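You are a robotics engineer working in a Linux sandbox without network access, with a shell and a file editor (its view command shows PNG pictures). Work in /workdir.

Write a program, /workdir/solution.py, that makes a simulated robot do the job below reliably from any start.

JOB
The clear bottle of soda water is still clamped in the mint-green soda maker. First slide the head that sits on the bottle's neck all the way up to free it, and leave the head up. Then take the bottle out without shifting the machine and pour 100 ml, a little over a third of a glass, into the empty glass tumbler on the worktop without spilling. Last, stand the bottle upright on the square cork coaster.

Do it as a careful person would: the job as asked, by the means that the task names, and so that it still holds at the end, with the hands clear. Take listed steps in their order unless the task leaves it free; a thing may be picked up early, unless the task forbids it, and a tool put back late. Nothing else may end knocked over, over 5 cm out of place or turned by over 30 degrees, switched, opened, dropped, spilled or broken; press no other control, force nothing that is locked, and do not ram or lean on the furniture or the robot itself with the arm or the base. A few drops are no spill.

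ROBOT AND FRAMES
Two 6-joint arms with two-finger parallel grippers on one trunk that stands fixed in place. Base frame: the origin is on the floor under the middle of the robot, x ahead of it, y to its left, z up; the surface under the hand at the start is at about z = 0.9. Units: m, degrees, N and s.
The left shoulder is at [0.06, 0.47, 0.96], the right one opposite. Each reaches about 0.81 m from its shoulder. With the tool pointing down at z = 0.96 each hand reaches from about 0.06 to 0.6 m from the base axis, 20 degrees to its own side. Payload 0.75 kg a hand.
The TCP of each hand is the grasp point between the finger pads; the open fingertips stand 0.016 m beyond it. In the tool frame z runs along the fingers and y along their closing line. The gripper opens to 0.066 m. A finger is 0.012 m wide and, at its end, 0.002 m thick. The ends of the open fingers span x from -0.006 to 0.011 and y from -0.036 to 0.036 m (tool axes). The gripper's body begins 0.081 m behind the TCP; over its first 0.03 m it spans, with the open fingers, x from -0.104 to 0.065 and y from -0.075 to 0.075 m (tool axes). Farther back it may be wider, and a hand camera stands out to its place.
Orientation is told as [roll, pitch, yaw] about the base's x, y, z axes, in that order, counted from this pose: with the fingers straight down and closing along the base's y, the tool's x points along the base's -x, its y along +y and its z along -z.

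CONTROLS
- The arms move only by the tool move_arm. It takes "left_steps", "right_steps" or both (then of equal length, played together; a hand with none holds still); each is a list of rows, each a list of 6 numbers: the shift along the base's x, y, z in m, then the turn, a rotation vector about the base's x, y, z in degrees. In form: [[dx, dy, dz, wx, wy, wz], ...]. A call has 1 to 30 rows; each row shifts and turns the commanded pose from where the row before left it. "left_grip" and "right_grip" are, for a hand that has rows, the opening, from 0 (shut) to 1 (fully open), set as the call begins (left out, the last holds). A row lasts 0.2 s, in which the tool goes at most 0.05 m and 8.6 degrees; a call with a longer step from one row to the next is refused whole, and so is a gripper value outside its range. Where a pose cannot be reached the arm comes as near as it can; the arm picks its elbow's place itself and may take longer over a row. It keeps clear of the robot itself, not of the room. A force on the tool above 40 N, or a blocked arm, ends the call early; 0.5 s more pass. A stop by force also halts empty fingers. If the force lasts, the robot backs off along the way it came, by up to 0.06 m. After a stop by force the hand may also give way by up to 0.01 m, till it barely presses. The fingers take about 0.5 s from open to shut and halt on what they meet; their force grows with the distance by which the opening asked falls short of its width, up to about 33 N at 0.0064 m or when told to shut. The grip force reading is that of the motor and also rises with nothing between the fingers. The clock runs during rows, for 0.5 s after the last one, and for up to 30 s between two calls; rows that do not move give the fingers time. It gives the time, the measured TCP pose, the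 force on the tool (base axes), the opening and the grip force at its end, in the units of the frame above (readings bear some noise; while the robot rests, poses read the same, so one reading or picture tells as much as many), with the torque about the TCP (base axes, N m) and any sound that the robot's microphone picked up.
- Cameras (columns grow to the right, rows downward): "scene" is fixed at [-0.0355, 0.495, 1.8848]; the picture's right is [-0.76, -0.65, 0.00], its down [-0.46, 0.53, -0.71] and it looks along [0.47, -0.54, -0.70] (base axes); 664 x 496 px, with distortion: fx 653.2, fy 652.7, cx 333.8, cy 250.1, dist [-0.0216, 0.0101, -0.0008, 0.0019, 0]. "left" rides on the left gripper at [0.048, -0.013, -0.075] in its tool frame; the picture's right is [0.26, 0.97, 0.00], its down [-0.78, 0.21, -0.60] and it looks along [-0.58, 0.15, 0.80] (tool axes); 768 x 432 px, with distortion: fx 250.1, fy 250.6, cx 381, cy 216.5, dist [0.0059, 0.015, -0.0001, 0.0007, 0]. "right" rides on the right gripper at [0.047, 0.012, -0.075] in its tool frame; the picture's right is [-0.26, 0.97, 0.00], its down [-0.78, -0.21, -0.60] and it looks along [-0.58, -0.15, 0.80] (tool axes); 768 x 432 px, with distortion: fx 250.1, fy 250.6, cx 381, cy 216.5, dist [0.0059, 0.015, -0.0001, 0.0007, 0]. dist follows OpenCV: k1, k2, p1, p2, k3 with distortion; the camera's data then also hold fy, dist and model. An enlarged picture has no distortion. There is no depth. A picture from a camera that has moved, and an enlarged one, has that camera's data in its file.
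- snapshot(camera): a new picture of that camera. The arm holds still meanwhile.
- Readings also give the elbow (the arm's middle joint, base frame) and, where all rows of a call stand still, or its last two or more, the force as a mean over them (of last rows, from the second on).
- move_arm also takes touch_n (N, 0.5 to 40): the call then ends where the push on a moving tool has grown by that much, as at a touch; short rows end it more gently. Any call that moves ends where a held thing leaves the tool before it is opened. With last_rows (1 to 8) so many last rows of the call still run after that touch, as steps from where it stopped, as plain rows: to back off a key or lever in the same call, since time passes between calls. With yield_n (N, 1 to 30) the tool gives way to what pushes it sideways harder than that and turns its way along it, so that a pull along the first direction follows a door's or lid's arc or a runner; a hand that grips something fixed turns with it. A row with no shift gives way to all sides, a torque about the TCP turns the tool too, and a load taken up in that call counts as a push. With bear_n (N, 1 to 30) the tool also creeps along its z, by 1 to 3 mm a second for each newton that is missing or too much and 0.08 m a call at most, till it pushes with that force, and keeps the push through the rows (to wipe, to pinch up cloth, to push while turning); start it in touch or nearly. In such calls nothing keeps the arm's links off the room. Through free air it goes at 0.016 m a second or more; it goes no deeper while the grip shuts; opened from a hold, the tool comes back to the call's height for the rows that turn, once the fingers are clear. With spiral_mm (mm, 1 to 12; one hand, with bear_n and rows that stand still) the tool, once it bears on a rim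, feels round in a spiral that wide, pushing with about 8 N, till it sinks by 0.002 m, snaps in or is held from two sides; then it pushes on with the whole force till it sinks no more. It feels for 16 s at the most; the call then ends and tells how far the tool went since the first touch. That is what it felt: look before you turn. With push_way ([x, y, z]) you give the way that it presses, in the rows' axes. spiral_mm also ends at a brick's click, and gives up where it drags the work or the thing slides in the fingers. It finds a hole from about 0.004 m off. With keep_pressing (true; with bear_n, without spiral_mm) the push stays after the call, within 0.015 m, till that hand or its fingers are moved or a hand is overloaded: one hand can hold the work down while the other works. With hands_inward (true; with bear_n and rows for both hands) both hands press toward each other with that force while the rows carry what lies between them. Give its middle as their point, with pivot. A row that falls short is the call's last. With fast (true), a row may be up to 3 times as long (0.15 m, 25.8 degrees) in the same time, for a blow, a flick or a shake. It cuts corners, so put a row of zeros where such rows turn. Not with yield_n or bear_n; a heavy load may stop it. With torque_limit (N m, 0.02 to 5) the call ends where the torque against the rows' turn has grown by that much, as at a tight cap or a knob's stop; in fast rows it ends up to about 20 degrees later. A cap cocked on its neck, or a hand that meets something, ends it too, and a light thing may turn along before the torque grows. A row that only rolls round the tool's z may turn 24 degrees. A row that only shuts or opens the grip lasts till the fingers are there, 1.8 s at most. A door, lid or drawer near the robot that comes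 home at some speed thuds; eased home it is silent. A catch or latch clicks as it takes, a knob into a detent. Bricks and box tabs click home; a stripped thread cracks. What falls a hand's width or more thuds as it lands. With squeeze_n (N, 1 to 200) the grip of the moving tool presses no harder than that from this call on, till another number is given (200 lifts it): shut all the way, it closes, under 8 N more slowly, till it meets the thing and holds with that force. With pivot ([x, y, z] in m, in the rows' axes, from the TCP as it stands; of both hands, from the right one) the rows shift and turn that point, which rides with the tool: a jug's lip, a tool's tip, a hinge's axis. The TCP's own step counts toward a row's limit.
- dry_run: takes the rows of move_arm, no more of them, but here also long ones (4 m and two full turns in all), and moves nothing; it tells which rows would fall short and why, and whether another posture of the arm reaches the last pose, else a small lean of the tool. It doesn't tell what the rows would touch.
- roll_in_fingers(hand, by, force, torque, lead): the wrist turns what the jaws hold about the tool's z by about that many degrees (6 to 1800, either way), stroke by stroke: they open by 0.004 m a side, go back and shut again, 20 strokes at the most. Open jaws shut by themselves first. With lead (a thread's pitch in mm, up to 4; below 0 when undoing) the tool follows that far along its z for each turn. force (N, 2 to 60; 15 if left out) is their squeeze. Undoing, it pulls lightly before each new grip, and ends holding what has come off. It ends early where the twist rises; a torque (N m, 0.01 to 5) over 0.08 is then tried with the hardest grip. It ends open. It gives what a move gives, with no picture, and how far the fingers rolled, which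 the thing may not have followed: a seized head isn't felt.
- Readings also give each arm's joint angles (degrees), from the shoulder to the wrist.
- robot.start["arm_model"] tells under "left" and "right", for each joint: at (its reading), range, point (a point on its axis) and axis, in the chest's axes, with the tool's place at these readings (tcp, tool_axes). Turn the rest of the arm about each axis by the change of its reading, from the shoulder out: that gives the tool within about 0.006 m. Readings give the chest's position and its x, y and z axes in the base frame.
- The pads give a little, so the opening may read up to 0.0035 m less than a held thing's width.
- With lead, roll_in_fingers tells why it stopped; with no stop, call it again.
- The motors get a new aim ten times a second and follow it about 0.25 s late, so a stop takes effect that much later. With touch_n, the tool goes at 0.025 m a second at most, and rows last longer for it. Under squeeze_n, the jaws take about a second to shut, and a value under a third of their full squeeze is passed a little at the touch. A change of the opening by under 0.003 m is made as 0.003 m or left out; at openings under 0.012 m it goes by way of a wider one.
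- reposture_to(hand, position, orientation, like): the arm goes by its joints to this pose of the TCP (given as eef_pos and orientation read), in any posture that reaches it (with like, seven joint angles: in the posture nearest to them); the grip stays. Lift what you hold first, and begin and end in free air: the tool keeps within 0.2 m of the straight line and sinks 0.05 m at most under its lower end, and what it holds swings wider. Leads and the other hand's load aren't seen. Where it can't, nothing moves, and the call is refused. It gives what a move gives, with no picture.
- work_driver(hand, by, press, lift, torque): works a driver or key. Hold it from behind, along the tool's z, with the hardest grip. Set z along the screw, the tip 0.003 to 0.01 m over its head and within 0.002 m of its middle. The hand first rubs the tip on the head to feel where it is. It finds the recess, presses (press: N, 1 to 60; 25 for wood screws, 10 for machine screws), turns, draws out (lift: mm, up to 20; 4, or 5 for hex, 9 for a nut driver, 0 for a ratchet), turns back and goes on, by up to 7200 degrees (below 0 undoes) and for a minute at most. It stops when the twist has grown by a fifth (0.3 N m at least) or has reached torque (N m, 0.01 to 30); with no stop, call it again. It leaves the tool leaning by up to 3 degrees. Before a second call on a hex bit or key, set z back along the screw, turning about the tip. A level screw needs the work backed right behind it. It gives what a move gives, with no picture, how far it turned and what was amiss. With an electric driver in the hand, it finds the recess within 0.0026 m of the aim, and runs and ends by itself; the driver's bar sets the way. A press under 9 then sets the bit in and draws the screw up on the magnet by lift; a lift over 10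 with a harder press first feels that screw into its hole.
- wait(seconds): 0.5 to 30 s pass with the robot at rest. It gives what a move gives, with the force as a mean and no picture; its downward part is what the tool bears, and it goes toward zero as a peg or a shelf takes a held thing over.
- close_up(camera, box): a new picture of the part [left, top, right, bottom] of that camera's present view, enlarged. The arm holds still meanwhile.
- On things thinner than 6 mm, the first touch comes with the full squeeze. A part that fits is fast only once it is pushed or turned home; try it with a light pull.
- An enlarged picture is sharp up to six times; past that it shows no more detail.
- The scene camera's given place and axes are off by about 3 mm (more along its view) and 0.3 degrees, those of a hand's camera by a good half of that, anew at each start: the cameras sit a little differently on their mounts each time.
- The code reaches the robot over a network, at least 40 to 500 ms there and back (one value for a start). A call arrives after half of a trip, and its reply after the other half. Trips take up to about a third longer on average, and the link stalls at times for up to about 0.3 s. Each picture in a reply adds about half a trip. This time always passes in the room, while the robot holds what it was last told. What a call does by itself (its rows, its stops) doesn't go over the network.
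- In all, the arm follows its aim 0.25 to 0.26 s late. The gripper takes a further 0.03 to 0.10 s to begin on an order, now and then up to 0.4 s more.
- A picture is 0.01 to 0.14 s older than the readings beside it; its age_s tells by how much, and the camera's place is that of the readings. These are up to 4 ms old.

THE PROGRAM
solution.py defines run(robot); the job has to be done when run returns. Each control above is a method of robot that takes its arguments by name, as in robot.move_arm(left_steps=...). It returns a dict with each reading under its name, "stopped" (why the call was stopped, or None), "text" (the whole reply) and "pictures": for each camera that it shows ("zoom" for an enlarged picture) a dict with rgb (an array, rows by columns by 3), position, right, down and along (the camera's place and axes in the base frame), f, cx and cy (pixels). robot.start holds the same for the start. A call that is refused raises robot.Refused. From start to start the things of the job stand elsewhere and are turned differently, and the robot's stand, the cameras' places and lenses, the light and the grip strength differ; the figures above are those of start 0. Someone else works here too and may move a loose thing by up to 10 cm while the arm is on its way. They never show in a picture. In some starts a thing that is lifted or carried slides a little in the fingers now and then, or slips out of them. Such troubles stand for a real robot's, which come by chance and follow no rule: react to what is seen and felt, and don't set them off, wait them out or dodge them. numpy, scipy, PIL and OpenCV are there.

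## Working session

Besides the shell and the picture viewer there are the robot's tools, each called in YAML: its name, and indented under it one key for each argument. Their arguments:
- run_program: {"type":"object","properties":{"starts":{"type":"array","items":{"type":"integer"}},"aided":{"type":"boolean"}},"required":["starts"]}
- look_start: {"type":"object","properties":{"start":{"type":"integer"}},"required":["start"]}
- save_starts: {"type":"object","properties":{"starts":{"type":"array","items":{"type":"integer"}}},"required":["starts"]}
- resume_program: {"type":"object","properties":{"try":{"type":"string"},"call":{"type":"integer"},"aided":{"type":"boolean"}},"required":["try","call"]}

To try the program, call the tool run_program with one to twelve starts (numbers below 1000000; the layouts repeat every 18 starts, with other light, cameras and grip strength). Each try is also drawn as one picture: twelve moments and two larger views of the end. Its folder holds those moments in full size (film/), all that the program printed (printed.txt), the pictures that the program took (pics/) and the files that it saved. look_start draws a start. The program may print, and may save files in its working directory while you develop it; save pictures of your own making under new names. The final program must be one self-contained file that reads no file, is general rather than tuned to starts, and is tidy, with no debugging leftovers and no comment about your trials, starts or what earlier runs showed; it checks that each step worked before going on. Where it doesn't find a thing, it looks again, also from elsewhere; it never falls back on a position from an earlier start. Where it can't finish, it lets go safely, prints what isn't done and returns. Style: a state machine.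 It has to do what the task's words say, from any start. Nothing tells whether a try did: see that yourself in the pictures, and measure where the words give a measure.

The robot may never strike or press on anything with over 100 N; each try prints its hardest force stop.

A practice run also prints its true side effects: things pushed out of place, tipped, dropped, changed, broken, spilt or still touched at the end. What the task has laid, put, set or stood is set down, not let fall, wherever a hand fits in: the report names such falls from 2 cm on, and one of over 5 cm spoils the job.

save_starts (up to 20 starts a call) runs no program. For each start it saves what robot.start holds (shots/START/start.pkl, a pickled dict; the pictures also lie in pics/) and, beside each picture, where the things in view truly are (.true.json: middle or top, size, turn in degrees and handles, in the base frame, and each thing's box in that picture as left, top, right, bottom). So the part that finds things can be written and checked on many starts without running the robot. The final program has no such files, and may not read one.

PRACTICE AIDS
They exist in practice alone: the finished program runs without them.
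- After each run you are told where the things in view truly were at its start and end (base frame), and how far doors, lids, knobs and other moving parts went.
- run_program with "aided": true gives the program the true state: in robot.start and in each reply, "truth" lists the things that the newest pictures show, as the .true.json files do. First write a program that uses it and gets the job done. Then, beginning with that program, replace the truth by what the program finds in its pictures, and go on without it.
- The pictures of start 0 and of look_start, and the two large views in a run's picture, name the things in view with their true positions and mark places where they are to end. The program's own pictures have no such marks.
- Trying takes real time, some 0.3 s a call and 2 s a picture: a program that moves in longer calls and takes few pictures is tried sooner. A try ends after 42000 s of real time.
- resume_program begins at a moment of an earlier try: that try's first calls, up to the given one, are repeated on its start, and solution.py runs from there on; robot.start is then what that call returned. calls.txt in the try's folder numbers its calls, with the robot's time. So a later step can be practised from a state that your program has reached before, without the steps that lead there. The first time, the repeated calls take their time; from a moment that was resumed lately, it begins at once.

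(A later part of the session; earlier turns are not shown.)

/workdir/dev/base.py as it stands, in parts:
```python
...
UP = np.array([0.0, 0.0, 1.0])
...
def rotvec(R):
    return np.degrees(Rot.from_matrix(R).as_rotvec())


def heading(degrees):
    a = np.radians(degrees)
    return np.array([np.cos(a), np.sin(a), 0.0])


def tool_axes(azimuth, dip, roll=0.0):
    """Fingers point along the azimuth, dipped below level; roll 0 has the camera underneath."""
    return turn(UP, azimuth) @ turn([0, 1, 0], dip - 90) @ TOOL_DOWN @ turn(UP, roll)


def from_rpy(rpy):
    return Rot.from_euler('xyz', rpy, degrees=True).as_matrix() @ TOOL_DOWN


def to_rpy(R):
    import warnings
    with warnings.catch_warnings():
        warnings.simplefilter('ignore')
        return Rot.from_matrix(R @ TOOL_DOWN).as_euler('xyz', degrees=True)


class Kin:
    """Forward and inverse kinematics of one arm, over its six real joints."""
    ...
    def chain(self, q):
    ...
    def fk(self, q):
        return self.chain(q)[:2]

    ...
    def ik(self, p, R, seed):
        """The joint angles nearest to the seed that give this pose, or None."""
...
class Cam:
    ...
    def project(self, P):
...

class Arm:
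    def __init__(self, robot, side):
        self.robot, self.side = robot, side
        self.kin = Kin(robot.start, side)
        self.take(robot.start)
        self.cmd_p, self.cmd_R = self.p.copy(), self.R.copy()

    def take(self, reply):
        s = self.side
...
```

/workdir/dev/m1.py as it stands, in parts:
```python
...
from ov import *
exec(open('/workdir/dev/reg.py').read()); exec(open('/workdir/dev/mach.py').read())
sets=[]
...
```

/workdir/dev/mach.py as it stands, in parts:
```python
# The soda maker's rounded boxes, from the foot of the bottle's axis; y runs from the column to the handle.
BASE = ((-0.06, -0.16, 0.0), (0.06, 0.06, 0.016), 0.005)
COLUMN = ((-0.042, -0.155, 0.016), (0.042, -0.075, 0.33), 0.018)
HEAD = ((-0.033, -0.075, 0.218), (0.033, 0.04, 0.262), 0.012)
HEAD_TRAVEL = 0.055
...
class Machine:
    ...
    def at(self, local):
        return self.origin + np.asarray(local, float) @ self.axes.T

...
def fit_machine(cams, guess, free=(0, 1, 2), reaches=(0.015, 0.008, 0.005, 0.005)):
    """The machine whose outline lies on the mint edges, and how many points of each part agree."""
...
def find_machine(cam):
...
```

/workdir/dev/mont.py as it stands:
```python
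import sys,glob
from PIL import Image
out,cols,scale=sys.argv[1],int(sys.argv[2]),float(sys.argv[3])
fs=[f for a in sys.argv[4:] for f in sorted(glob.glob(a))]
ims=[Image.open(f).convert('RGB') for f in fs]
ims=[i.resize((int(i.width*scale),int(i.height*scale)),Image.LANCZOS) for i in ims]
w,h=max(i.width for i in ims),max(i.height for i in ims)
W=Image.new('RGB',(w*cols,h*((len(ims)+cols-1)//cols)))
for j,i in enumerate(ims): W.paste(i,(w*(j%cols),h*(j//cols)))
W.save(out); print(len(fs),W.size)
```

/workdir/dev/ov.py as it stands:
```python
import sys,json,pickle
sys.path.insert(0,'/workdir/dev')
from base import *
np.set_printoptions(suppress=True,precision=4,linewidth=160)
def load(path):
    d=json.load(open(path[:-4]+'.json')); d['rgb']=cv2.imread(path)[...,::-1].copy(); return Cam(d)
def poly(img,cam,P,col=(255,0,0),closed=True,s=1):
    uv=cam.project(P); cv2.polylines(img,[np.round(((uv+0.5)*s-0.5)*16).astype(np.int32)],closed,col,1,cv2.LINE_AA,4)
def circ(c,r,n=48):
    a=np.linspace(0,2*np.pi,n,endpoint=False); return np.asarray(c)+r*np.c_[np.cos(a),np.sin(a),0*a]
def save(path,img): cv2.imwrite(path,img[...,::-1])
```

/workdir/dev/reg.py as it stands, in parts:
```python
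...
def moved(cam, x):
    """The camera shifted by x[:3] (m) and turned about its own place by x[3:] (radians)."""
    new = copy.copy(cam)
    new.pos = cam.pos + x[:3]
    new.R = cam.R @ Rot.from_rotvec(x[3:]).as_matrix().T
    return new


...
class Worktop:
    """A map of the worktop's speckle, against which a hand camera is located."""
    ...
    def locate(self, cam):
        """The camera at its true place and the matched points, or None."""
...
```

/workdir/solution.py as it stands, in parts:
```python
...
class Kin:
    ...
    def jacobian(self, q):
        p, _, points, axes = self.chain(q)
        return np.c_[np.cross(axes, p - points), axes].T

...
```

View /workdir/pics/z.png

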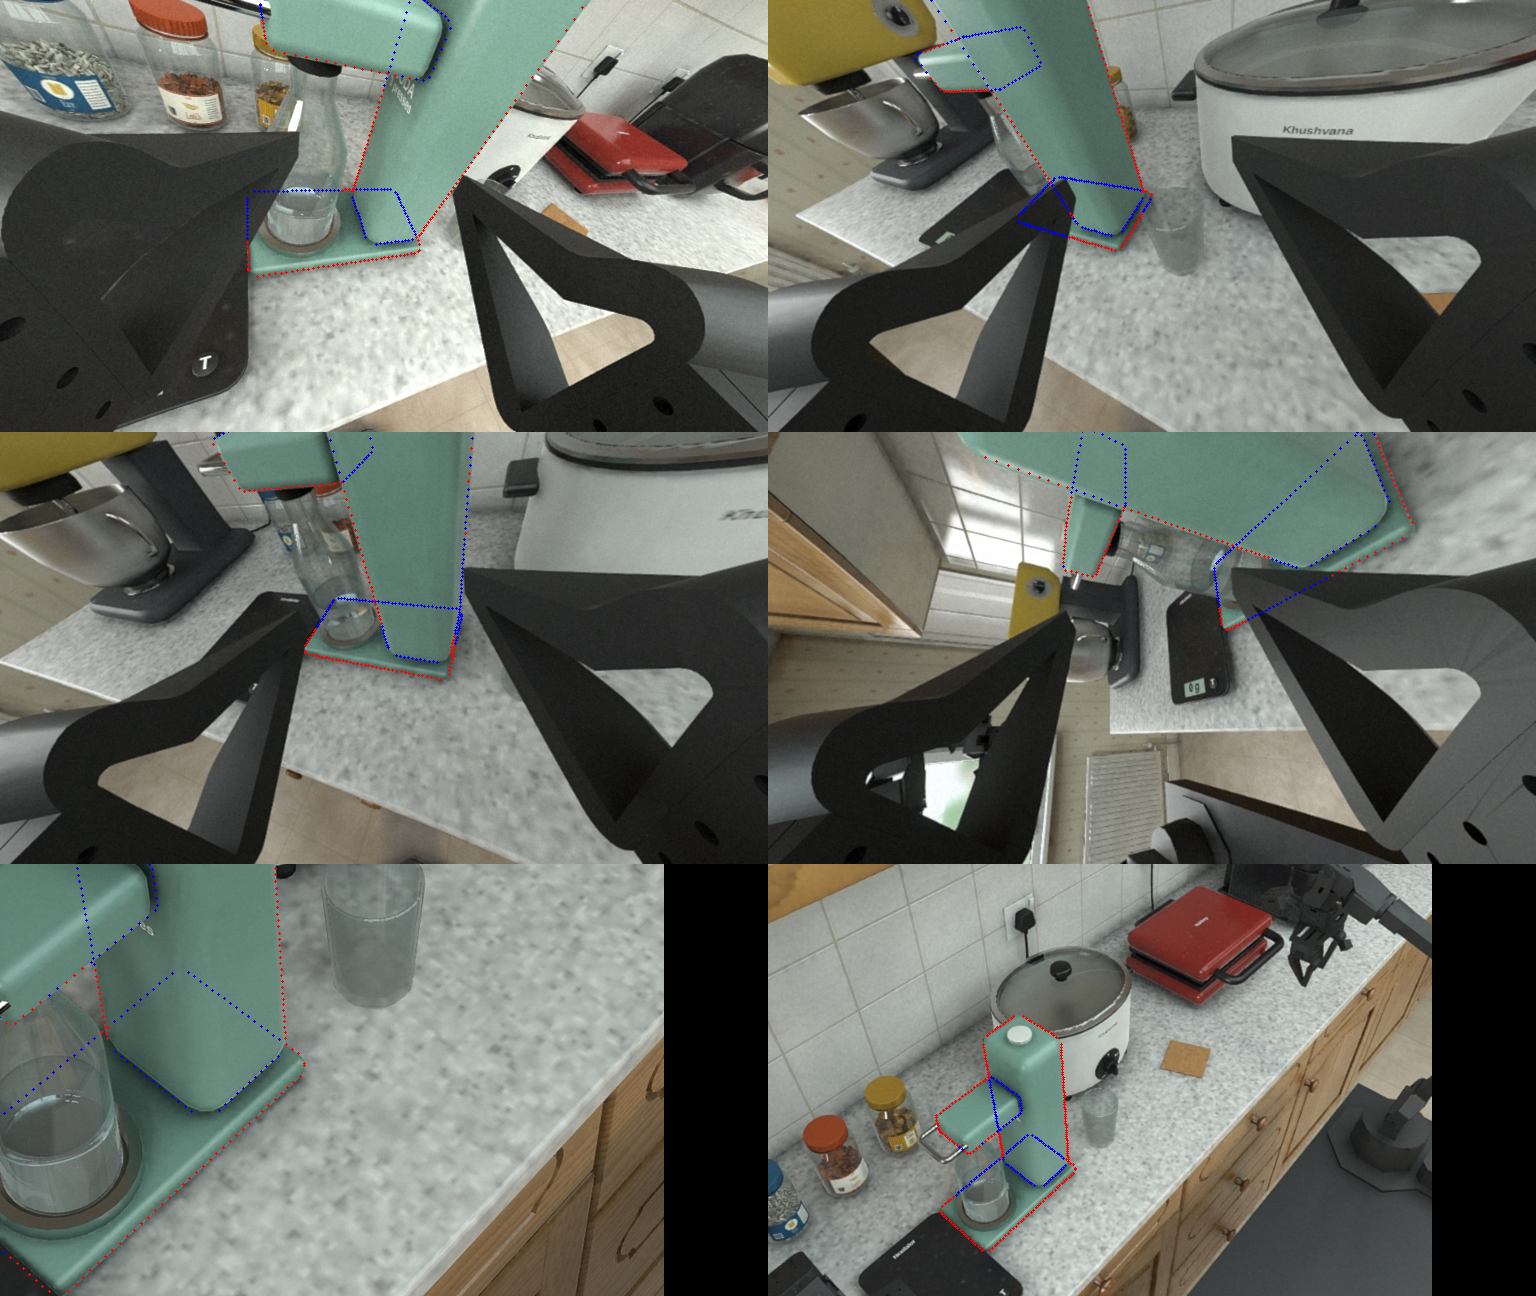

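```bash
cd /workdir; python3 - <<'E'
s=open('dev/mach.py').read()
s=s.replace("BASE = ((-0.06, -0.16, 0.0), (0.06, 0.06, 0.016), 0.005)","BASE = ((-0.06, -0.16, 0.0), (0.06, 0.06, 0.019), 0.0085)")
s=s.replace("COLUMN = ((-0.042, -0.155, 0.016), (0.042, -0.075, 0.33), 0.018)","COLUMN = ((-0.0485, -0.1583, 0.016), (0.0485, -0.0764, 0.329), 0.0136)")
s=s.replace("HEAD = ((-0.033, -0.075, 0.218), (0.033, 0.04, 0.262), 0.012)","HEAD = ((-0.0336, -0.075, 0.222), (0.0336, 0.033, 0.2587), 0.0035)")
open('dev/mach.py','w').write(s)
s=open('dev/base.py').read()
s=s[:s.index('class Arm:')]
open('dev/base.py','w').write(s)
E
cat > dev/arm.py <<'E'
class Halt(Exception):
    """A step cannot be done or did not work."""


class Arm:
    """One arm, steered in the frame of the scene camera, with its joint errors and friction allowed for."""
    DRAG = np.array([0.15, 0.25, 0.2, 0.2, 0.15, 0.2])      # degrees by which a joint trails its aim
    SAG = np.array([0.0, 0.12, 0.1, 0.2, 0.2, 0.0])         # degrees for each N m of weight on it

    def __init__(self, robot, side):
        self.robot, self.side = robot, side
        self.sign = 1 if side == 'left' else -1
        self.kin = Kin(robot.start, side)
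        self.errors = np.zeros(15)          # joint offsets (6), base shift, camera shift, camera turn
        self.sightings = []
        self.trim = np.zeros((2, 6))        # learnt lead of each joint, going down and going up
        self.way = np.ones(6)
        self.load = 0.0
        self.take(robot.start)
        self.aim = self.read

    def take(self, reply):
        s = self.side
        self.reply = reply
        self.read = np.array(reply[s + '_eef_pos'], float), from_rpy(reply[s + '_orientation'])
        self.q = np.array(reply[s + '_joint angles'], float)[self.kin.live]
        self.gap = reply[s + '_finger_gap']
        self.force = np.array(reply.get(s + '_mean force', reply[s + '_contact_force']), float)
        return reply

    # Where the hand truly is

    def pose(self, q=None):
        p, R = self.kin.fk((self.q if q is None else q) + self.errors[:6])
        return p + self.errors[6:9], R

    def solve(self, p, R, seed=None):
        q = self.kin.ik(p - self.errors[6:9], R, (self.q if seed is None else seed) + self.errors[:6])
        if q is None:
            return None
        q = q - self.errors[:6]
        return q if np.all(q > self.kin.range[:, 0] + 3) and np.all(q < self.kin.range[:, 1] - 3) else None

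    def corrected(self, cam, q, errors):
        (p0, R0), (p1, R1) = self.kin.fk(q), self.kin.fk(q + errors[:6])
        change = R1 @ Rot.from_rotvec(np.radians(errors[12:])).as_matrix() @ R0.T
        place = p1 + change @ (cam.pos - p0) + errors[6:9] + R1 @ errors[9:12]
        return moved(cam, np.r_[place - cam.pos, Rot.from_matrix(change).as_rotvec()])

    def look(self, worktop):
        """A picture from the hand at its true place; where the worktop shows, it refines the calibration."""
        told = Cam(self.robot.snapshot(camera=self.side)['pictures'][self.side])
        found = worktop.locate(self.corrected(told, self.q, self.errors))
        if found is not None:
            self.sightings.append((told, self.q, found[1][::3], found[2][::3]))
            self.calibrate()
        return self.corrected(told, self.q, self.errors)

    def close_up(self, box):
        told = Cam(self.robot.close_up(camera=self.side, box=box)['pictures']['zoom'])
        return self.corrected(told, self.q, self.errors)

    def calibrate(self):
        spread = np.r_[[1.5, 1.5, 1.5, 3, 3, 3], [0.005] * 3, [0.002] * 3, [0.2] * 3]

        def misfit(x):
            terms = [(self.corrected(cam, q, x * spread).project(points) - uv).ravel() * 3 / np.sqrt(len(uv) + 10)
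                     for cam, q, points, uv in self.sightings]
            return np.concatenate(terms + [x])
        self.errors = least_squares(misfit, self.errors / spread).x * spread

    # Moving

    def lead(self, q, way):
        """By how much the aim must differ from q for the joints to come to rest there."""
        p, _, points, axes = self.kin.chain(q)
        masses = ((0.8, (points[1] + points[2]) / 2, 2), (0.7, (points[2] + points[4]) / 2, 3),
                  (0.9, 0.6 * points[4] + 0.4 * p, 6), (self.load, p, 6))
        torque = np.zeros(6)
        for mass, middle, joints in masses:
            torque[:joints] += np.einsum('ij,ij->i', np.cross(middle - points, -9.8 * mass * UP), axes)[:joints]
        sag = self.SAG * torque
        drag = self.DRAG + np.abs(sag) * 0.6
        return way * drag - sag * 1.3 + self.trim[(way > 0).astype(int), range(6)]

    def send(self, aims, grip=None, **options):
        """Play these commanded poses as rows."""
        rows, (p, R) = [], self.aim
        for p1, R1 in aims:
            row = np.r_[p1 - p, rotvec(R1 @ R.T)]
            parts = int(max(np.linalg.norm(row[:3]) / 0.049, np.linalg.norm(row[3:]) / 8.5)) + 1
            rows += [(row / parts).tolist()] * parts
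            p, R = p1, R1
        if grip is not None:
            options[self.side + '_grip'] = grip
        for i in range(0, len(rows), 30):
            reply = self.take(self.robot.move_arm(**{self.side + '_steps': rows[i:i + 30]}, **options))
            if reply['stopped']:
                self.aim = self.read
                raise Halt(f"the {self.side} arm was stopped: {reply['stopped']}")
        self.aim = p, R

    def follow(self, path, free=True, **options):
        """Go through these joint angles, one a row; in free air the remaining error is learnt."""
        aims, last, start = [], self.q, self.q
        for q in path:
            self.way = np.where(np.abs(q - last) > 0.02, np.sign(q - last), self.way)
            aims.append(self.kin.fk(q + self.lead(q, self.way)))
            last = q
        self.send(aims, **options)
        if free:
            went = (last - start) * self.way > 0.1
            self.trim[(self.way > 0).astype(int), range(6)] += 0.7 * went * np.clip(last - self.q, -1, 1)
            self.trim = np.clip(self.trim, -2.5, 2.5)

    def path(self, poses, seed=None, step=0.02, spin=5.0):
        """Joint angles along straight lines through these poses, easing in and out; None if out of reach."""
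        q = self.q if seed is None else seed
        p, R = self.pose(q)
        knots, lengths = [(p, R)], [0.0]
        for p1, R1 in poses:
            lengths.append(lengths[-1] + 1e-6 + max(np.linalg.norm(p1 - p) / step, np.linalg.norm(rotvec(R1 @ R.T)) / spin))
            knots.append((p1, R1))
            p, R = p1, R1
        count = int(lengths[-1]) + 1
        speeds = np.ones(count) if count < 3 else np.r_[0.25, 0.6, np.ones(count - 1), 0.6, 0.25]
        path = []
        for s in np.cumsum(speeds) / speeds.sum() * lengths[-1]:
            i = min(np.searchsorted(lengths, s), len(poses))
            (p0, R0), (p1, R1) = knots[i - 1], knots[i]
            t = (s - lengths[i - 1]) / (lengths[i] - lengths[i - 1])
            q1 = self.solve(p0 + t * (p1 - p0), Rot.from_rotvec(t * np.radians(rotvec(R1 @ R0.T))).as_matrix() @ R0, q)
            if q1 is None or np.abs(q1 - q).max() > 20:
                return None
            path.append(q1)
            q = q1
        return path

    def go(self, *poses, step=0.02, spin=5.0, within=None, **options):
        path = self.path(poses, step=step, spin=spin)
        if path is None:
            raise Halt(f'the {self.side} arm cannot reach that way')
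        self.follow(path, **options)
        if within is not None:
            self.settle(path[-1], within)

    def settle(self, q, within):
        for _ in range(4):
            if np.linalg.norm(self.pose()[0] - self.pose(q)[0]) < within:
                return
            self.follow([q, q])

    def swing(self, q):
        """Go by the joints to this posture."""
        p, R = self.kin.fk(q)
        self.way = np.where(q > self.q, 1.0, -1.0)
        reply = self.take(self.robot.reposture_to(hand=self.side, position=p.tolist(), orientation=to_rpy(R).tolist(),
                                                  like=np.insert(q, 2, 0).tolist()))
        self.aim = self.read if reply['stopped'] else (p, R)
        if reply['stopped']:
            raise Halt(f"the {self.side} arm was stopped: {reply['stopped']}")

    def grip(self, opening, rows=4):
        self.send([self.aim] * rows, grip=opening)
E
cat > dev/dbg.py <<'E'
import pickle
np.set_printoptions(suppress=True,precision=4,linewidth=200)
def log(A,tag,p=None,R=None):
    tp,tR=A.pose(); s=f"{tag}: t={A.reply['time_s']} p={tp.round(4)}"
    if p is not None: s+=f" err={((tp-p)*1000).round(1)}"
    if R is not None: s+=f" rot={rotvec(tR@R.T).round(1)}"
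    s+=f" q={A.q.round(0)} gap={A.gap} F={A.force.round(0)}"
    for t in A.reply.get('truth',[]):
        if t['name']=='soda bottle': s+=f" B={t['centre']} tilt={t['tilt']}"+''.join(f' {k}={v}' for k,v in t.items() if k not in('name','centre','size','yaw','tilt','foot_top_z'))
        if t['name']=='tumbler': s+=''.join(f' T{k}={v}' for k,v in t.items() if k not in('name','centre','size','yaw','tilt','foot_top_z'))
        if t['name']=='soda maker head': s+=f" head={t['now']} {t['centre']}"
    print(s)
def zoom(robot,sc,P,half):
    u,v=sc.project(P); h=half*sc.K[0,0]/np.linalg.norm(np.array(P)-sc.pos); w=h*4/3
    u=np.clip(u,w,663-w); v=np.clip(v,h,495-h)
    return Cam(robot.close_up(camera='scene',box=[int(u-w),int(v-h),int(u+w),int(v+h)])['pictures']['zoom'])
E
cat > dev/e1.py <<'E'
def run(robot):
    sc=Cam(robot.start['pictures']['scene'])
    M=find_machine(sc); print(M.pose)
    Z=[zoom(robot,sc,M.at([-0.08,y,0]),0.16) for y in (-0.1,-0.35)]
    W=Worktop([sc]+Z)
    L=Arm(robot,'left'); cams=[]
    for p,az,dip,roll,seed in (([0.30,0.05,1.16],-30,20,240,[70,0,110,80,-40,50]),([0.30,0.15,1.16],-25,30,180,[60,-10,110,90,-30,100]),(M.at([-0.17,0.03,0.2]),-15,3,180,[50,0,120,50,-40,140])):
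        q=L.solve(np.array(p),tool_axes(az,dip,roll),np.array(seed,float)); print(q)
        L.swing(q); cams.append(L.look(W)); print(len(L.sightings),L.errors)
    M,n=fit_machine(cams+[sc]+Z,M); print(M.pose,n)
    az=-15; a=heading(az)
    R=tool_axes(az,0,270); h=M.at([-0.03,0.057,0.24])
    L.go((h-0.07*a,R),within=0.002); log(L,'pre',h-0.07*a,R)
    L.go((h,R),step=0.01,within=0.0015); log(L,'at',h,R)
    zoom(robot,sc,h,0.12)
    L.grip(0.25); log(L,'loose',h,R)
    L.look(W)
    for dz in (0.02,0.04,0.05,0.055,0.058,0.061,0.064):
        L.go((h+dz*UP,R),step=0.005,free=False); log(L,'up %.3f'%dz,h+dz*UP,R)
    zoom(robot,sc,h,0.12)
    h=h+0.055*UP
    L.grip(1.0); L.go((h-0.08*a,R),step=0.01); log(L,'back')
    R=tool_axes(az,0,180); n=M.at([0,0,0.193])
    L.go((n-0.11*a,R),within=0.002); log(L,'pre',n-0.11*a,R)
    c=L.look(W); z=zoom(robot,sc,n,0.15); print(fit_machine([c,z],Machine(*M.pose[:3],0.055),free=(0,1,2,3))[0].pose)
    L.go((n,R),step=0.01,within=0.001); log(L,'at',n,R)
    L.look(W)
    L.grip(0.0,6); log(L,'shut',n,R); print(L.reply['text'])
    L.look(W); zoom(robot,sc,n,0.1)
    L.load=0.35
    L.go((n+0.02*UP,R),step=0.005); log(L,'lift',n+0.02*UP,R)
    L.look(W); zoom(robot,sc,n-0.08*UP,0.15)
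    p=n+0.02*UP-0.13*a
    L.go((p,R),step=0.01); log(L,'out',p,R)
    L.look(W); zoom(robot,sc,p-0.08*UP,0.15)
    print(L.errors,L.trim)
E
cat > dev/build.sh <<'E'
cd /workdir/dev; cat base.py reg.py mach.py arm.py dbg.py $1 > ../solution.py
E
sh dev/build.sh e1.py
```

```text
(no output)
```

run_program:
  starts: [0]
  aided: true

```text
start 0: the program ran to its end; ended at 68 s after 41 calls; force stops 0; side effects: soda bottle is still touched; picture: runs/009_start0/film.png
truly, at the start (base frame, m): soda maker head middle [0.511, 0.15, 1.139], slid to 0.055 (shut 0.0, open 0.055); soda bottle middle [0.511, 0.165, 1.01], turned 90.0 degrees; tumbler middle [0.472, -0.082, 0.95], turned -30.0 degrees; cork coaster middle [0.47, -0.357, 0.902], turned 23.0 degrees; kitchen scale tare button middle [0.374, 0.255, 0.919], slid to -0.0 (shut 0.0, open 0.002); kitchen scale middle [0.46, 0.31, 0.909], turned -90.0 degrees; stand mixer beater middle [0.55, 0.7, 1.031], turned to 0.0 degrees (shut 0.0, open 180.0); mixer bowl middle [0.55, 0.682, 1.016], turned -90.0 degrees; stand mixer head middle [0.631, 0.7, 1.186], turned to -0.0 degrees (shut 0.0, open 50.0); slow cooker heat dial middle [0.543, -0.2, 0.952], turned to 210.0 degrees (shut 210.0, open 0.0); sandwich press plate middle [0.643, -0.65, 0.993], turned to -0.0 degrees (shut 0.0, open 100.0); sandwich press switch middle [0.529, -0.76, 0.928], turned to -7.0 degrees (shut -7.0, open 7.0)
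truly, at the end (base frame, m): soda maker head middle [0.514, 0.152, 1.167], slid to 0.0262 (shut 0.0, open 0.055); soda bottle middle [0.388, 0.199, 1.031], turned 89.0 degrees; tumbler middle [0.472, -0.082, 0.95], turned -30.0 degrees; cork coaster middle [0.47, -0.357, 0.902], turned 23.0 degrees; soda maker middle [0.514, 0.117, 1.065], turned 179.0 degrees; kitchen scale tare button middle [0.375, 0.258, 0.919], slid to -0.0 (shut 0.0, open 0.002); soda gas button middle [0.512, 0.052, 1.234], slid to -0.0 (shut 0.0, open 0.003); kitchen scale middle [0.46, 0.313, 0.909], turned -90.0 degrees; lid middle [0.75, 0.17, 1.034], turned -90.0 degrees; lid middle [0.75, 0.29, 1.034], turned -90.0 degrees; napkin drawer middle [0.498, 0.09, 0.749], slid to 0.0 (shut 0.0, open 0.35); flakes jar middle [0.75, 0.17, 0.969], turned -90.0 degrees; lentils jar middle [0.75, 0.29, 0.969], turned -90.0 degrees; slow cooker heat dial middle [0.543, -0.2, 0.952], turned to 210.0 degrees (shut 210.0, open 0.0); sandwich press plate middle [0.643, -0.65, 0.993], turned to -0.0 degrees (shut 0.0, open 100.0); lid middle [0.75, 0.41, 1.034], turned -90.0 degrees
truly, parts that move: soda maker head slides from 0 (shut) to 55 (open) mm: 55 at the start, 26.1 to 55 on the way, 26.2 at the end; kitchen scale tare button slides from 0 (shut) to 2 (open) mm: -0 at the start, -0 to -0 on the way, -0 at the end; stand mixer beater turns from 0 (shut) to 180 (open) degrees: 0 at the start, 0 to 0 on the way, 0 at the end; stand mixer head turns from 0 (shut) to 50 (open) degrees: -0 at the start, -0 to -0 on the way, -0 at the end; slow cooker heat dial turns from 210 (shut) to 0 (open) degrees: 210 at the start, 210 to 210 on the way, 210 at the end; sandwich press plate turns from 0 (shut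) to 100 (open) degrees: -0 at the start, -0 to -0 on the way, -0 at the end; sandwich press switch turns from -7 (shut) to 7 (open) degrees: -7 at the start, -7 to -7 on the way, -7 at the end; soda gas button slides from 0 (shut) to 3 (open) mm: -0 at the start, -0 to -0 on the way, -0 at the end
 p=[0.488  0.213  1.1795] err=[  6.2  -6.4 -24.5] rot=[1.7 2.5 0. ] q=[ 43.  -6. 111.  64. -28.  26.] gap=0.0177 F=[  3.  -6. -18.] head=0.0269 [0.515, 0.145, 1.17] B=[0.516, 0.164, 1.015] tilt=2
back: t=44.9 p=[0.4054 0.2373 1.1967] q=[ 51. -21. 123.  70. -36.  21.] gap=0.066 F=[ 11. -10.   5.] head=0.0261 [0.514, 0.152, 1.167] B=[0.515, 0.167, 1.01] tilt=0
pre: t=52.9 p=[0.4055 0.1912 1.0925] err=[ 0.1  0.4 -0.5] rot=[0.1 0.1 0.2] q=[ 58.  -5. 130.  53. -51. 137.] gap=0.066 F=[2. 2. 5.] head=0.0261 [0.514, 0.152, 1.167] B=[0.515, 0.167, 1.01] tilt=0
[ 0.5147  0.1645 -1.2575  0.0291]
at: t=57.5 p=[0.5117 0.1626 1.0937] err=[-0.   0.3  0.7] rot=[-0.2  0.3 -0.1] q=[ 46.  10. 111.  44. -41. 141.] gap=0.066 F=[-12.  10.  -1.] head=0.0261 [0.514, 0.152, 1.167] B=[0.515, 0.167, 1.01] tilt=0
shut: t=60.1 p=[0.5131 0.1629 1.0936] err=[1.4 0.7 0.6] rot=[-0.2  0.5 -0. ] q=[ 46.  10. 111.  45. -40. 141.] gap=0.0318 F=[-10.  10.   0.] head=0.0261 [0.514, 0.152, 1.167] B=[0.514, 0.166, 1.011] tilt=1
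time_s: 60.1
left_eef_pos: [0.5052, 0.1415, 1.0945]
left_orientation: [-104.8, 87.9, 56.5]
left_contact_force: [-10.0, 8.4, 0.6]
left_mean force: [-10.47, 10.19, 0.4]
left_ft_torque: [-0.08, 0.19, 0.0]
left_finger_gap: 0.0318
left_gripper_force: 32.0
left_joint angles: [45.9, 9.8, 0.0, 110.8, 44.7, -40.5, 140.7]
left_elbow: [0.1361, 0.3912, 1.2449]
right_eef_pos: [0.3003, -0.4697, 1.1576]
right_orientation: [0.0, 0.5, -0.1]
right_contact_force: [0.8, -0.8, 0.3]
right_mean force: [-0.2, -0.24, -0.07]
right_ft_torque: [0.01, -0.01, 0.05]
right_finger_gap: 0.066
right_gripper_force: 0.0
right_joint angles: [0.0, -19.3, 0.0, 90.9, 0.0, 108.9, 0.2]
right_elbow: [0.0171, -0.4701, 1.263]
left joints allow a turn about the tool's z of: [310.0, -30.0]
chest position: [0.0001, 0.0001, 0.9599]
chest axes: [[1.0, 0.0, 0.0], [0.0, 1.0, 0.0], [0.0, 0.0, 1.0]]
lift: t=62.7 p=[0.5131 0.1626 1.1096] err=[ 1.4  0.3 -3.4] rot=[-0.1  0.5  0.1] q=[ 46.   8. 109.  48. -39. 137.] gap=0.0318 F=[ -1.   1. -14.] head=0.0262 [0.514, 0.152, 1.167] B=[0.515, 0.166, 1.028] tilt=1
out: t=67.2 p=[0.3859 0.1952 1.1126] err=[-0.2 -0.7 -0.4] rot=[0.3 0.2 0.2] q=[ 61. -10. 131.  59. -51. 130.] gap=0.0318 F=[ 10. -13.  -4.] head=0.0262 [0.514, 0.152, 1.167] B=[0.388, 0.199, 1.031] tilt=1
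[-1.3133 -0.6659  0.1936  4.1286 -0.4582 -1.0227 -0.0005  0.0014 -0.0012 -0.0023  0.0018 -0.0015  0.0459 -0.0562  0.0045] [[-0.0956 -1.0061  0.3736 -0.4428  0.2176  0.5918]
 [-0.2655  0.0918  0.5389 -1.1186 -0.1514  0.3593]]
```

```bash
cd /workdir; head -22 runs/009_start0/printed.txt | cut -c1-230; ls runs/009_start0/pics/*.png | xargs -n1 basename | tr '\n' ' '; python3 dev/mont.py pics/z.png 2 1 $(ls runs/009_start0/pics/*.png | sed -n '9,11p;14p')
```

```text
[ 0.5119  0.1623 -0.0104  0.    ]
[ 76.6517  -4.221  100.9529 111.1148 -47.0536  20.2852]
1 [-0.779  -0.6699  0.8531  3.3677 -0.7239  0.1893  0.0007  0.0035  0.0001 -0.0005 -0.0002 -0.0002 -0.0258  0.0069 -0.0008]
[ 72.5682 -17.38   107.9374 124.5399 -52.4252  65.3447]
2 [-1.2326 -0.6694  0.0725  4.2707 -0.6432 -1.1511 -0.0005  0.0023 -0.0011 -0.0016  0.0015 -0.0004 -0.0644 -0.0494  0.0052]
[ 69.8146 -12.8222 134.294   67.7996 -56.9802 126.2387]
3 [-1.3619 -0.7346  0.1803  4.1131 -0.479  -1.0973 -0.0014  0.0012 -0.0019 -0.0019  0.0016 -0.0011 -0.0137 -0.071   0.0049]
[ 0.5117  0.1623 -0.1032  0.    ] [304 369  77]
pre: t=17.0 p=[0.4146 0.2373 1.1399] err=[ 0.4 -0.1 -0.1] rot=[-0.2  0.1  0.1] q=[ 50. -16. 131.  54. -40.  40.] gap=0.066 F=[ -2.  -2. -11.] head=0.055 [0.511, 0.15, 1.139] B=[0.511, 0.165, 1.01] tilt=0
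at: t=19.6 p=[0.481  0.22   1.1394] err=[-0.8  0.7 -0.6] rot=[-0.2  0.1  0. ] q=[ 42.  -5. 120.  46. -34.  47.] gap=0.066 F=[-13.   8.  -3.] head=0.055 [0.511, 0.15, 1.139] B=[0.511, 0.165, 1.01] tilt=0
loose: t=21.7 p=[0.4814 0.2191 1.1405] err=[-0.4 -0.2  0.5] rot=[-0.2 -0.1 -0.1] q=[ 42.  -5. 119.  46. -34.  47.] gap=0.0163 F=[-11.   8.  -2.] head=0.055 [0.511, 0.15, 1.139] B=[0.511, 0.165, 1.01] tilt=0
up 0.020: t=24.3 p=[0.4842 0.2183 1.1459] err=[  2.4  -1.  -14.1] rot=[ 0.8  1.9 -0.2] q=[ 42.  -5. 117.  51. -31.  41.] gap=0.0175 F=[ -4.   1. -17.] head=0.055 [0.513, 0.15, 1.139] B=[0.513, 0.165, 1.011] tilt=0
up 0.040: t=27.0 p=[0.4842 0.2103 1.1546] err=[  2.4  -9.1 -25.4] rot=[ 1.9  2.8 -1.1] q=[ 43.  -5. 115.  57. -29.  34.] gap=0.0177 F=[  1.  -4. -23.] head=0.0527 [0.512, 0.142, 1.146] B=[0.512, 0.162, 1.016] tilt=2
up 0.050: t=29.8 p=[0.4871 0.2108 1.1641] err=[  5.3  -8.6 -25.9] rot=[ 1.8  3.  -0.9] q=[ 42.  -6. 113.  60. -28.  30.] gap=0.0177 F=[  3.  -6. -20.] head=0.044 [0.514, 0.143, 1.155] B=[0.514, 0.162, 1.016] tilt=2
up 0.055: t=32.5 p=[0.4871 0.2127 1.1703] err=[  5.3  -6.6 -24.7] rot=[ 1.6  2.4 -0.2] q=[ 43.  -6. 112.  61. -28.  29.] gap=0.0177 F=[  6.  -8. -16.] head=0.0363 [0.514, 0.144, 1.161] B=[0.515, 0.163, 1.015] tilt=2
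up 0.058: t=34.9 p=[0.4878 0.2132 1.1756] err=[  6.   -6.1 -22.4] rot=[1.5 2.4 0.2] q=[ 43.  -6. 112.  63. -28.  27.] gap=0.0177 F=[  0.  -4. -21.] head=0.0308 [0.515, 0.145, 1.167] B=[0.515, 0.164, 1.015] tilt=1
up 0.061: t=37.4 p=[0.4884 0.2126 1.177 ] err=[  6.6  -6.8 -24. ] rot=[ 2.   2.5 -0.3] q=[ 42.  -6. 111.  63. -28.  26.] gap=0.0177 F=[  3.  -5. -20.] head=0.0296 [0.515, 0.144, 1.168] B=[0.516, 0.164, 1.015] tilt=2
up 0.064: t=39.8 p=[0.488  0.213  1.1795] err=[  6.2  -6.4 -24.5] rot=[1.7 2.5 0. ] q=[ 43.  -6. 111.  64. -28.  26.] gap=0.0177 F=[  3.  -6. -18.] head=0.0269 [0.515, 0.145, 1.17] B=[0.516, 0.164, 1.015] tilt=2
back: t=44.9 p=[0.4054 0.2373 1.1967] q=[ 51. -21. 123.  70. -36.  21.] gap=0.066 F=[ 11. -10.   5.] head=0.0261 [0.514, 0.152, 1.167] B=[0.515, 0.167, 1.01] tilt=0
pre: t=52.9 p=[0.4055 0.1912 1.0925] err=[ 0.1  0.4 -0.5] rot=[0.1 0.1 0.2] q=[ 58.  -5. 130.  53. -51. 137.] gap=0.066 F=[2. 2. 5.] head=0.0261 [0.514, 0.152, 1.167] B=[0.515, 0.167, 1.01] tilt=0
[ 0.5147  0.1645 -1.2575  0.0291]
at: t=57.5 p=[0.5117 0.1626 1.0937] err=[-0.   0.3  0.7] rot=[-0.2  0.3 -0.1] q=[ 46.  10. 111.  44. -41. 141.] gap=0.066 F=[-12.  10.  -1.] head=0.0261 [0.514, 0.152, 1.167] B=[0.515, 0.167, 1.01] tilt=0
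000_left.png 000_right.png 000_scene.png 001_zoom.png 002_zoom.png 004_left.png 007_left.png 009_left.png 014_zoom.png 017_left.png 028_zoom.png 037_left.png 038_zoom.png 041_left.png 043_left.png 044_zoom.png 047_left.png 048_zoom.png 050_left.png 051_zoom.png 4 (1536, 996)
```

View /workdir/pics/z.png

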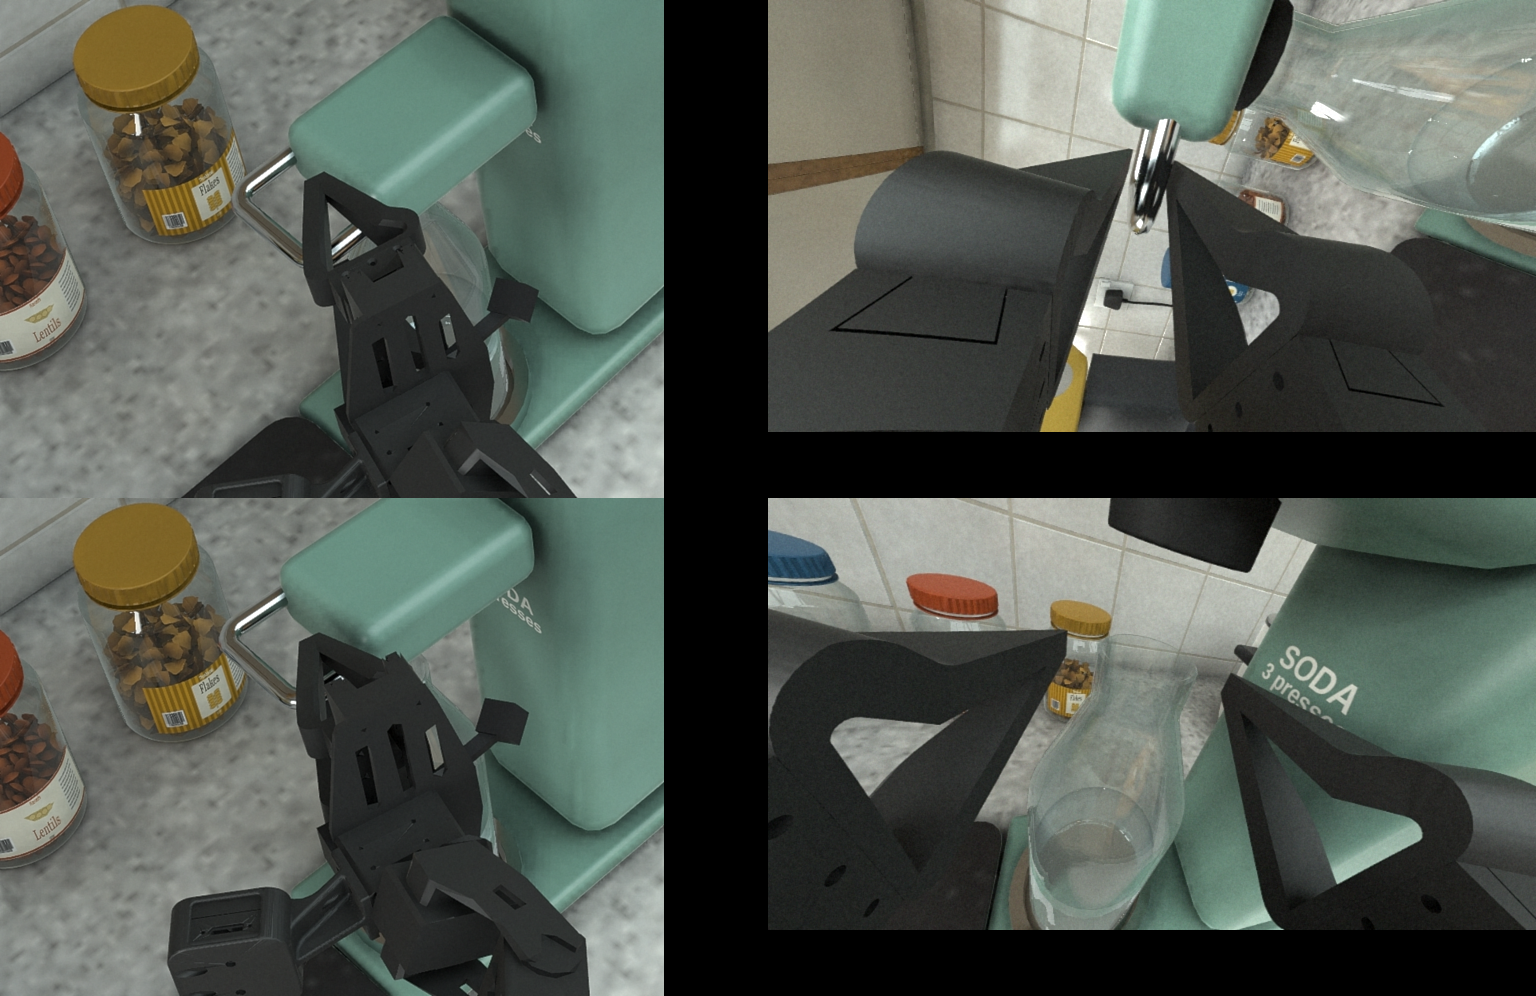

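```bash
cd /workdir
cat > dev/f2.py <<'E'
import sys; sys.path.insert(0,'/workdir/dev')
from ov import *
np.set_printoptions(precision=2)
for run,s in (('007_start3',3),('007_start8',8)):
  D=pickle.load(open(f'runs/{run}/fric.pkl','rb')); st=pickle.load(open(f'shots/{s}/start.pkl','rb'))
  for k in range(4):
    d=D[k*40:k*40+40]; kin=Kin(st,d[0]['side'])
    tau=np.array([kin.jacobian(x['q']).T@np.r_[x['F'],x['T']] for x in d]); e=np.array([x['q']-x['qc'] for x in d])
    out=[(np.polyfit(e[:,j],tau[:,j],1),np.polyfit(tau[:,j],e[:,j],1),np.corrcoef(e[:,j],tau[:,j])[0,1]) for j in range(6)]
    print('K',np.array([o[0][0] for o in out]),'1/c',np.array([1/o[1][0] for o in out]),'r',np.array([o[2] for o in out]),'tau0',np.array([o[0][1] for o in out]),'taurange',np.percentile(tau,[10,90],axis=0).T.ravel())
E
python3 dev/f2.py
```

```text
K [0.32 3.48 5.65 0.03 1.49 0.02] 1/c [12.97  4.25  7.56  0.25 10.17  0.34] r [0.16 0.9  0.86 0.33 0.38 0.24] tau0 [-0.06 -1.42 -1.5  -0.02  0.15 -0.  ] taurange [-0.69  0.49 -1.9   3.4  -2.65  4.02 -0.11  0.08 -1.09  1.78 -0.08  0.07]
K [0.38 2.9  5.41 0.2  0.57 0.01] 1/c [46.78  3.15  6.63  5.6   5.99  3.78] r [0.09 0.96 0.9  0.19 0.31 0.06] tau0 [ 0.02 -2.3  -1.85  0.17  0.08  0.01] taurange [-1.12  0.94 -2.22  3.53 -2.    3.26 -0.43  0.6  -0.6   1.02 -0.08  0.12]
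K [-0.29  3.05  6.2   0.02  0.77  0.04] 1/c [-17.86   4.22   7.69   0.46  10.61   0.14] r [-0.13  0.85  0.9   0.19  0.27  0.55] tau0 [-0.02 -1.66 -1.7   0.01 -0.18 -0.  ] taurange [-0.64  0.6  -2.36  2.65 -2.96  3.15 -0.09  0.1  -1.09  1.24 -0.07  0.09]
K [ 1.44  3.22  5.61 -0.09  0.12  0.1 ] 1/c [ 17.52   3.67   6.75 -13.96  22.54   0.49] r [ 0.29  0.94  0.91 -0.08  0.07  0.46] tau0 [ 0.36 -2.75 -1.89  0.18  0.61  0.03] taurange [-0.41  1.33 -0.02  3.9  -2.19  3.62 -0.42  0.59  0.16  1.15 -0.08  0.12]
K [0.27 3.03 5.53 0.01 1.45 0.01] 1/c [10.64  3.98  6.5   0.38  4.96  0.63] r [0.16 0.87 0.92 0.16 0.54 0.13] tau0 [-0.08 -1.06 -1.63  0.    0.06 -0.  ] taurange [-0.7   0.55 -1.73  3.44 -2.51  3.55 -0.09  0.1  -1.12  1.66 -0.11  0.1 ]
K [ 1.94  2.96  5.19 -0.04  0.58  0.02] 1/c [ 12.75   3.1    6.52 -19.91  10.55   2.38] r [ 0.39  0.98  0.89 -0.05  0.23  0.09] tau0 [ 0.18 -2.18 -2.2   0.18  0.05  0.03] taurange [-1.02  0.72 -2.17  4.   -1.99  2.94 -0.4   0.57 -0.64  1.2  -0.07  0.15]
K [0.85 3.04 5.71 0.01 0.69 0.03] 1/c [6.46 3.89 7.05 1.65 9.17 0.58] r [0.36 0.88 0.9  0.07 0.28 0.22] tau0 [ 0.03 -1.38 -1.98  0.   -0.09  0.01] taurange [-0.73  0.76 -2.14  2.77 -2.87  2.49 -0.1   0.1  -1.07  1.18 -0.09  0.12]
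K [1.11 2.95 4.8  0.24 0.49 0.01] 1/c [13.53  3.49  6.8   2.19  5.82  2.49] r [0.29 0.92 0.84 0.33 0.29 0.07] tau0 [ 0.39 -2.25 -1.12  0.03  0.58  0.01] taurange [-0.68  1.36  0.74  3.94 -1.58  3.3  -0.36  0.54  0.07  1.06 -0.09  0.11]
```

```bash
cd /workdir; python3 - <<'E'
s=open('dev/arm.py').read()
a=s.index("    DRAG ="); b=s.index("    def __init__(self, robot, side):")
s=s[:a]+'''    STIFFNESS = np.array([3.2, 3.2, 6.0, 2.0, 2.5, 1.0])    # N m for each degree that a joint is off its aim
    DRAG = np.array([0.15, 0.4, 0.25, 0.15, 0.12, 0.2])     # degrees by which an unloaded joint trails its aim
    SAG = np.array([0.0, 0.19, 0.13, 0.15, 0.2, 0.0])       # degrees for each N m of the arm's own weight

'''+s[b:]
a=s.index("        masses = ("); b=s.index("    def send(")
s=s[:a]+'''
        def torque(force, place, joints=6):
            return np.einsum('ij,ij->i', np.cross(place - points, -force * UP), axes) * (np.arange(6) < joints)
        own = torque(8, (points[1] + points[2]) / 2, 2) + torque(7, (points[2] + points[4]) / 2, 3) + torque(9, 0.6 * points[4] + 0.4 * p)
        extra = torque(self.load, p + R @ self.load_place)
        drag = self.DRAG + 0.27 * np.abs(own + extra) / self.STIFFNESS
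        return way * drag - self.SAG * own - extra / self.STIFFNESS + self.trim[(way > 0).astype(int), range(6)]

'''+s[b:]
s=s.replace("p, _, points, axes = self.kin.chain(q)","p, R, points, axes = self.kin.chain(q)")
s=s.replace("        self.load = 0.0\n","        self.load = 0.0                     # N, downward\n        self.load_place = np.zeros(3)       # where it acts, in the tool frame\n")
open('dev/arm.py','w').write(s)
E
cat > dev/e1.py <<'E'
def run(robot):
    sc=Cam(robot.start['pictures']['scene'])
    M=find_machine(sc)
    Z=[zoom(robot,sc,M.at([-0.08,y,0]),0.16) for y in (-0.1,)]
    W=Worktop([sc]+Z)
    L=Arm(robot,'left'); cams=[]
    for p,az,dip,roll,seed in (([0.30,0.05,1.16],-30,20,240,[70,0,110,80,-40,50]),([0.30,0.15,1.16],-25,30,180,[60,-10,110,90,-30,100]),(M.at([-0.17,0.03,0.2]),-15,3,180,[50,0,120,50,-40,140])):
        q=L.solve(np.array(p),tool_axes(az,dip,roll),np.array(seed,float))
        L.swing(q); cams.append(L.look(W))
    M,n=fit_machine(cams+[sc]+Z,M); print(M.pose,n,L.errors[:6])
    az=-22; a=heading(az)
    R=tool_axes(az,-3,270); h=M.at([-0.012,-0.043,0.24])
    L.go((h-0.08*a,R),within=0.002); log(L,'pre',h-0.08*a,R)
    L.go((h,R),step=0.01,within=0.0015); log(L,'at',h,R)
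    L.look(W); zoom(robot,sc,h,0.12)
    z0=h[2]+0.033-0.02
    D=[]
    z=h[2]
    for i in range(30):
        z=min(L.pose()[0][2]+0.008,z0+0.057)
        p=np.array([h[0],h[1],z])
        L.go((p,R),step=0.005,free=False); log(L,'up %.0f F=%.1f'%((L.pose()[0][2]-z0)*1000,L.load),p,R)
        D.append((L.q,L.kin.ik(*L.aim,L.q),L.force,L.reply['left_ft_torque']))
        lag=z-L.pose()[0][2]
        if L.pose()[0][2]>z0+0.0555: break
        L.load=np.clip(L.load+np.clip((lag-0.001)*300,-2,2),0,25)
    zoom(robot,sc,h,0.12)
    L.load=0
    p=np.array([h[0],h[1],h[2]+0.055])
    L.go((p,R),step=0.005,free=False); log(L,'down',p,R)
    L.go((p-0.08*a,R),step=0.01); log(L,'back')
    pickle.dump(D,open('D.pkl','wb'))
E
sh dev/build.sh e1.py
```

```text
(no output)
```

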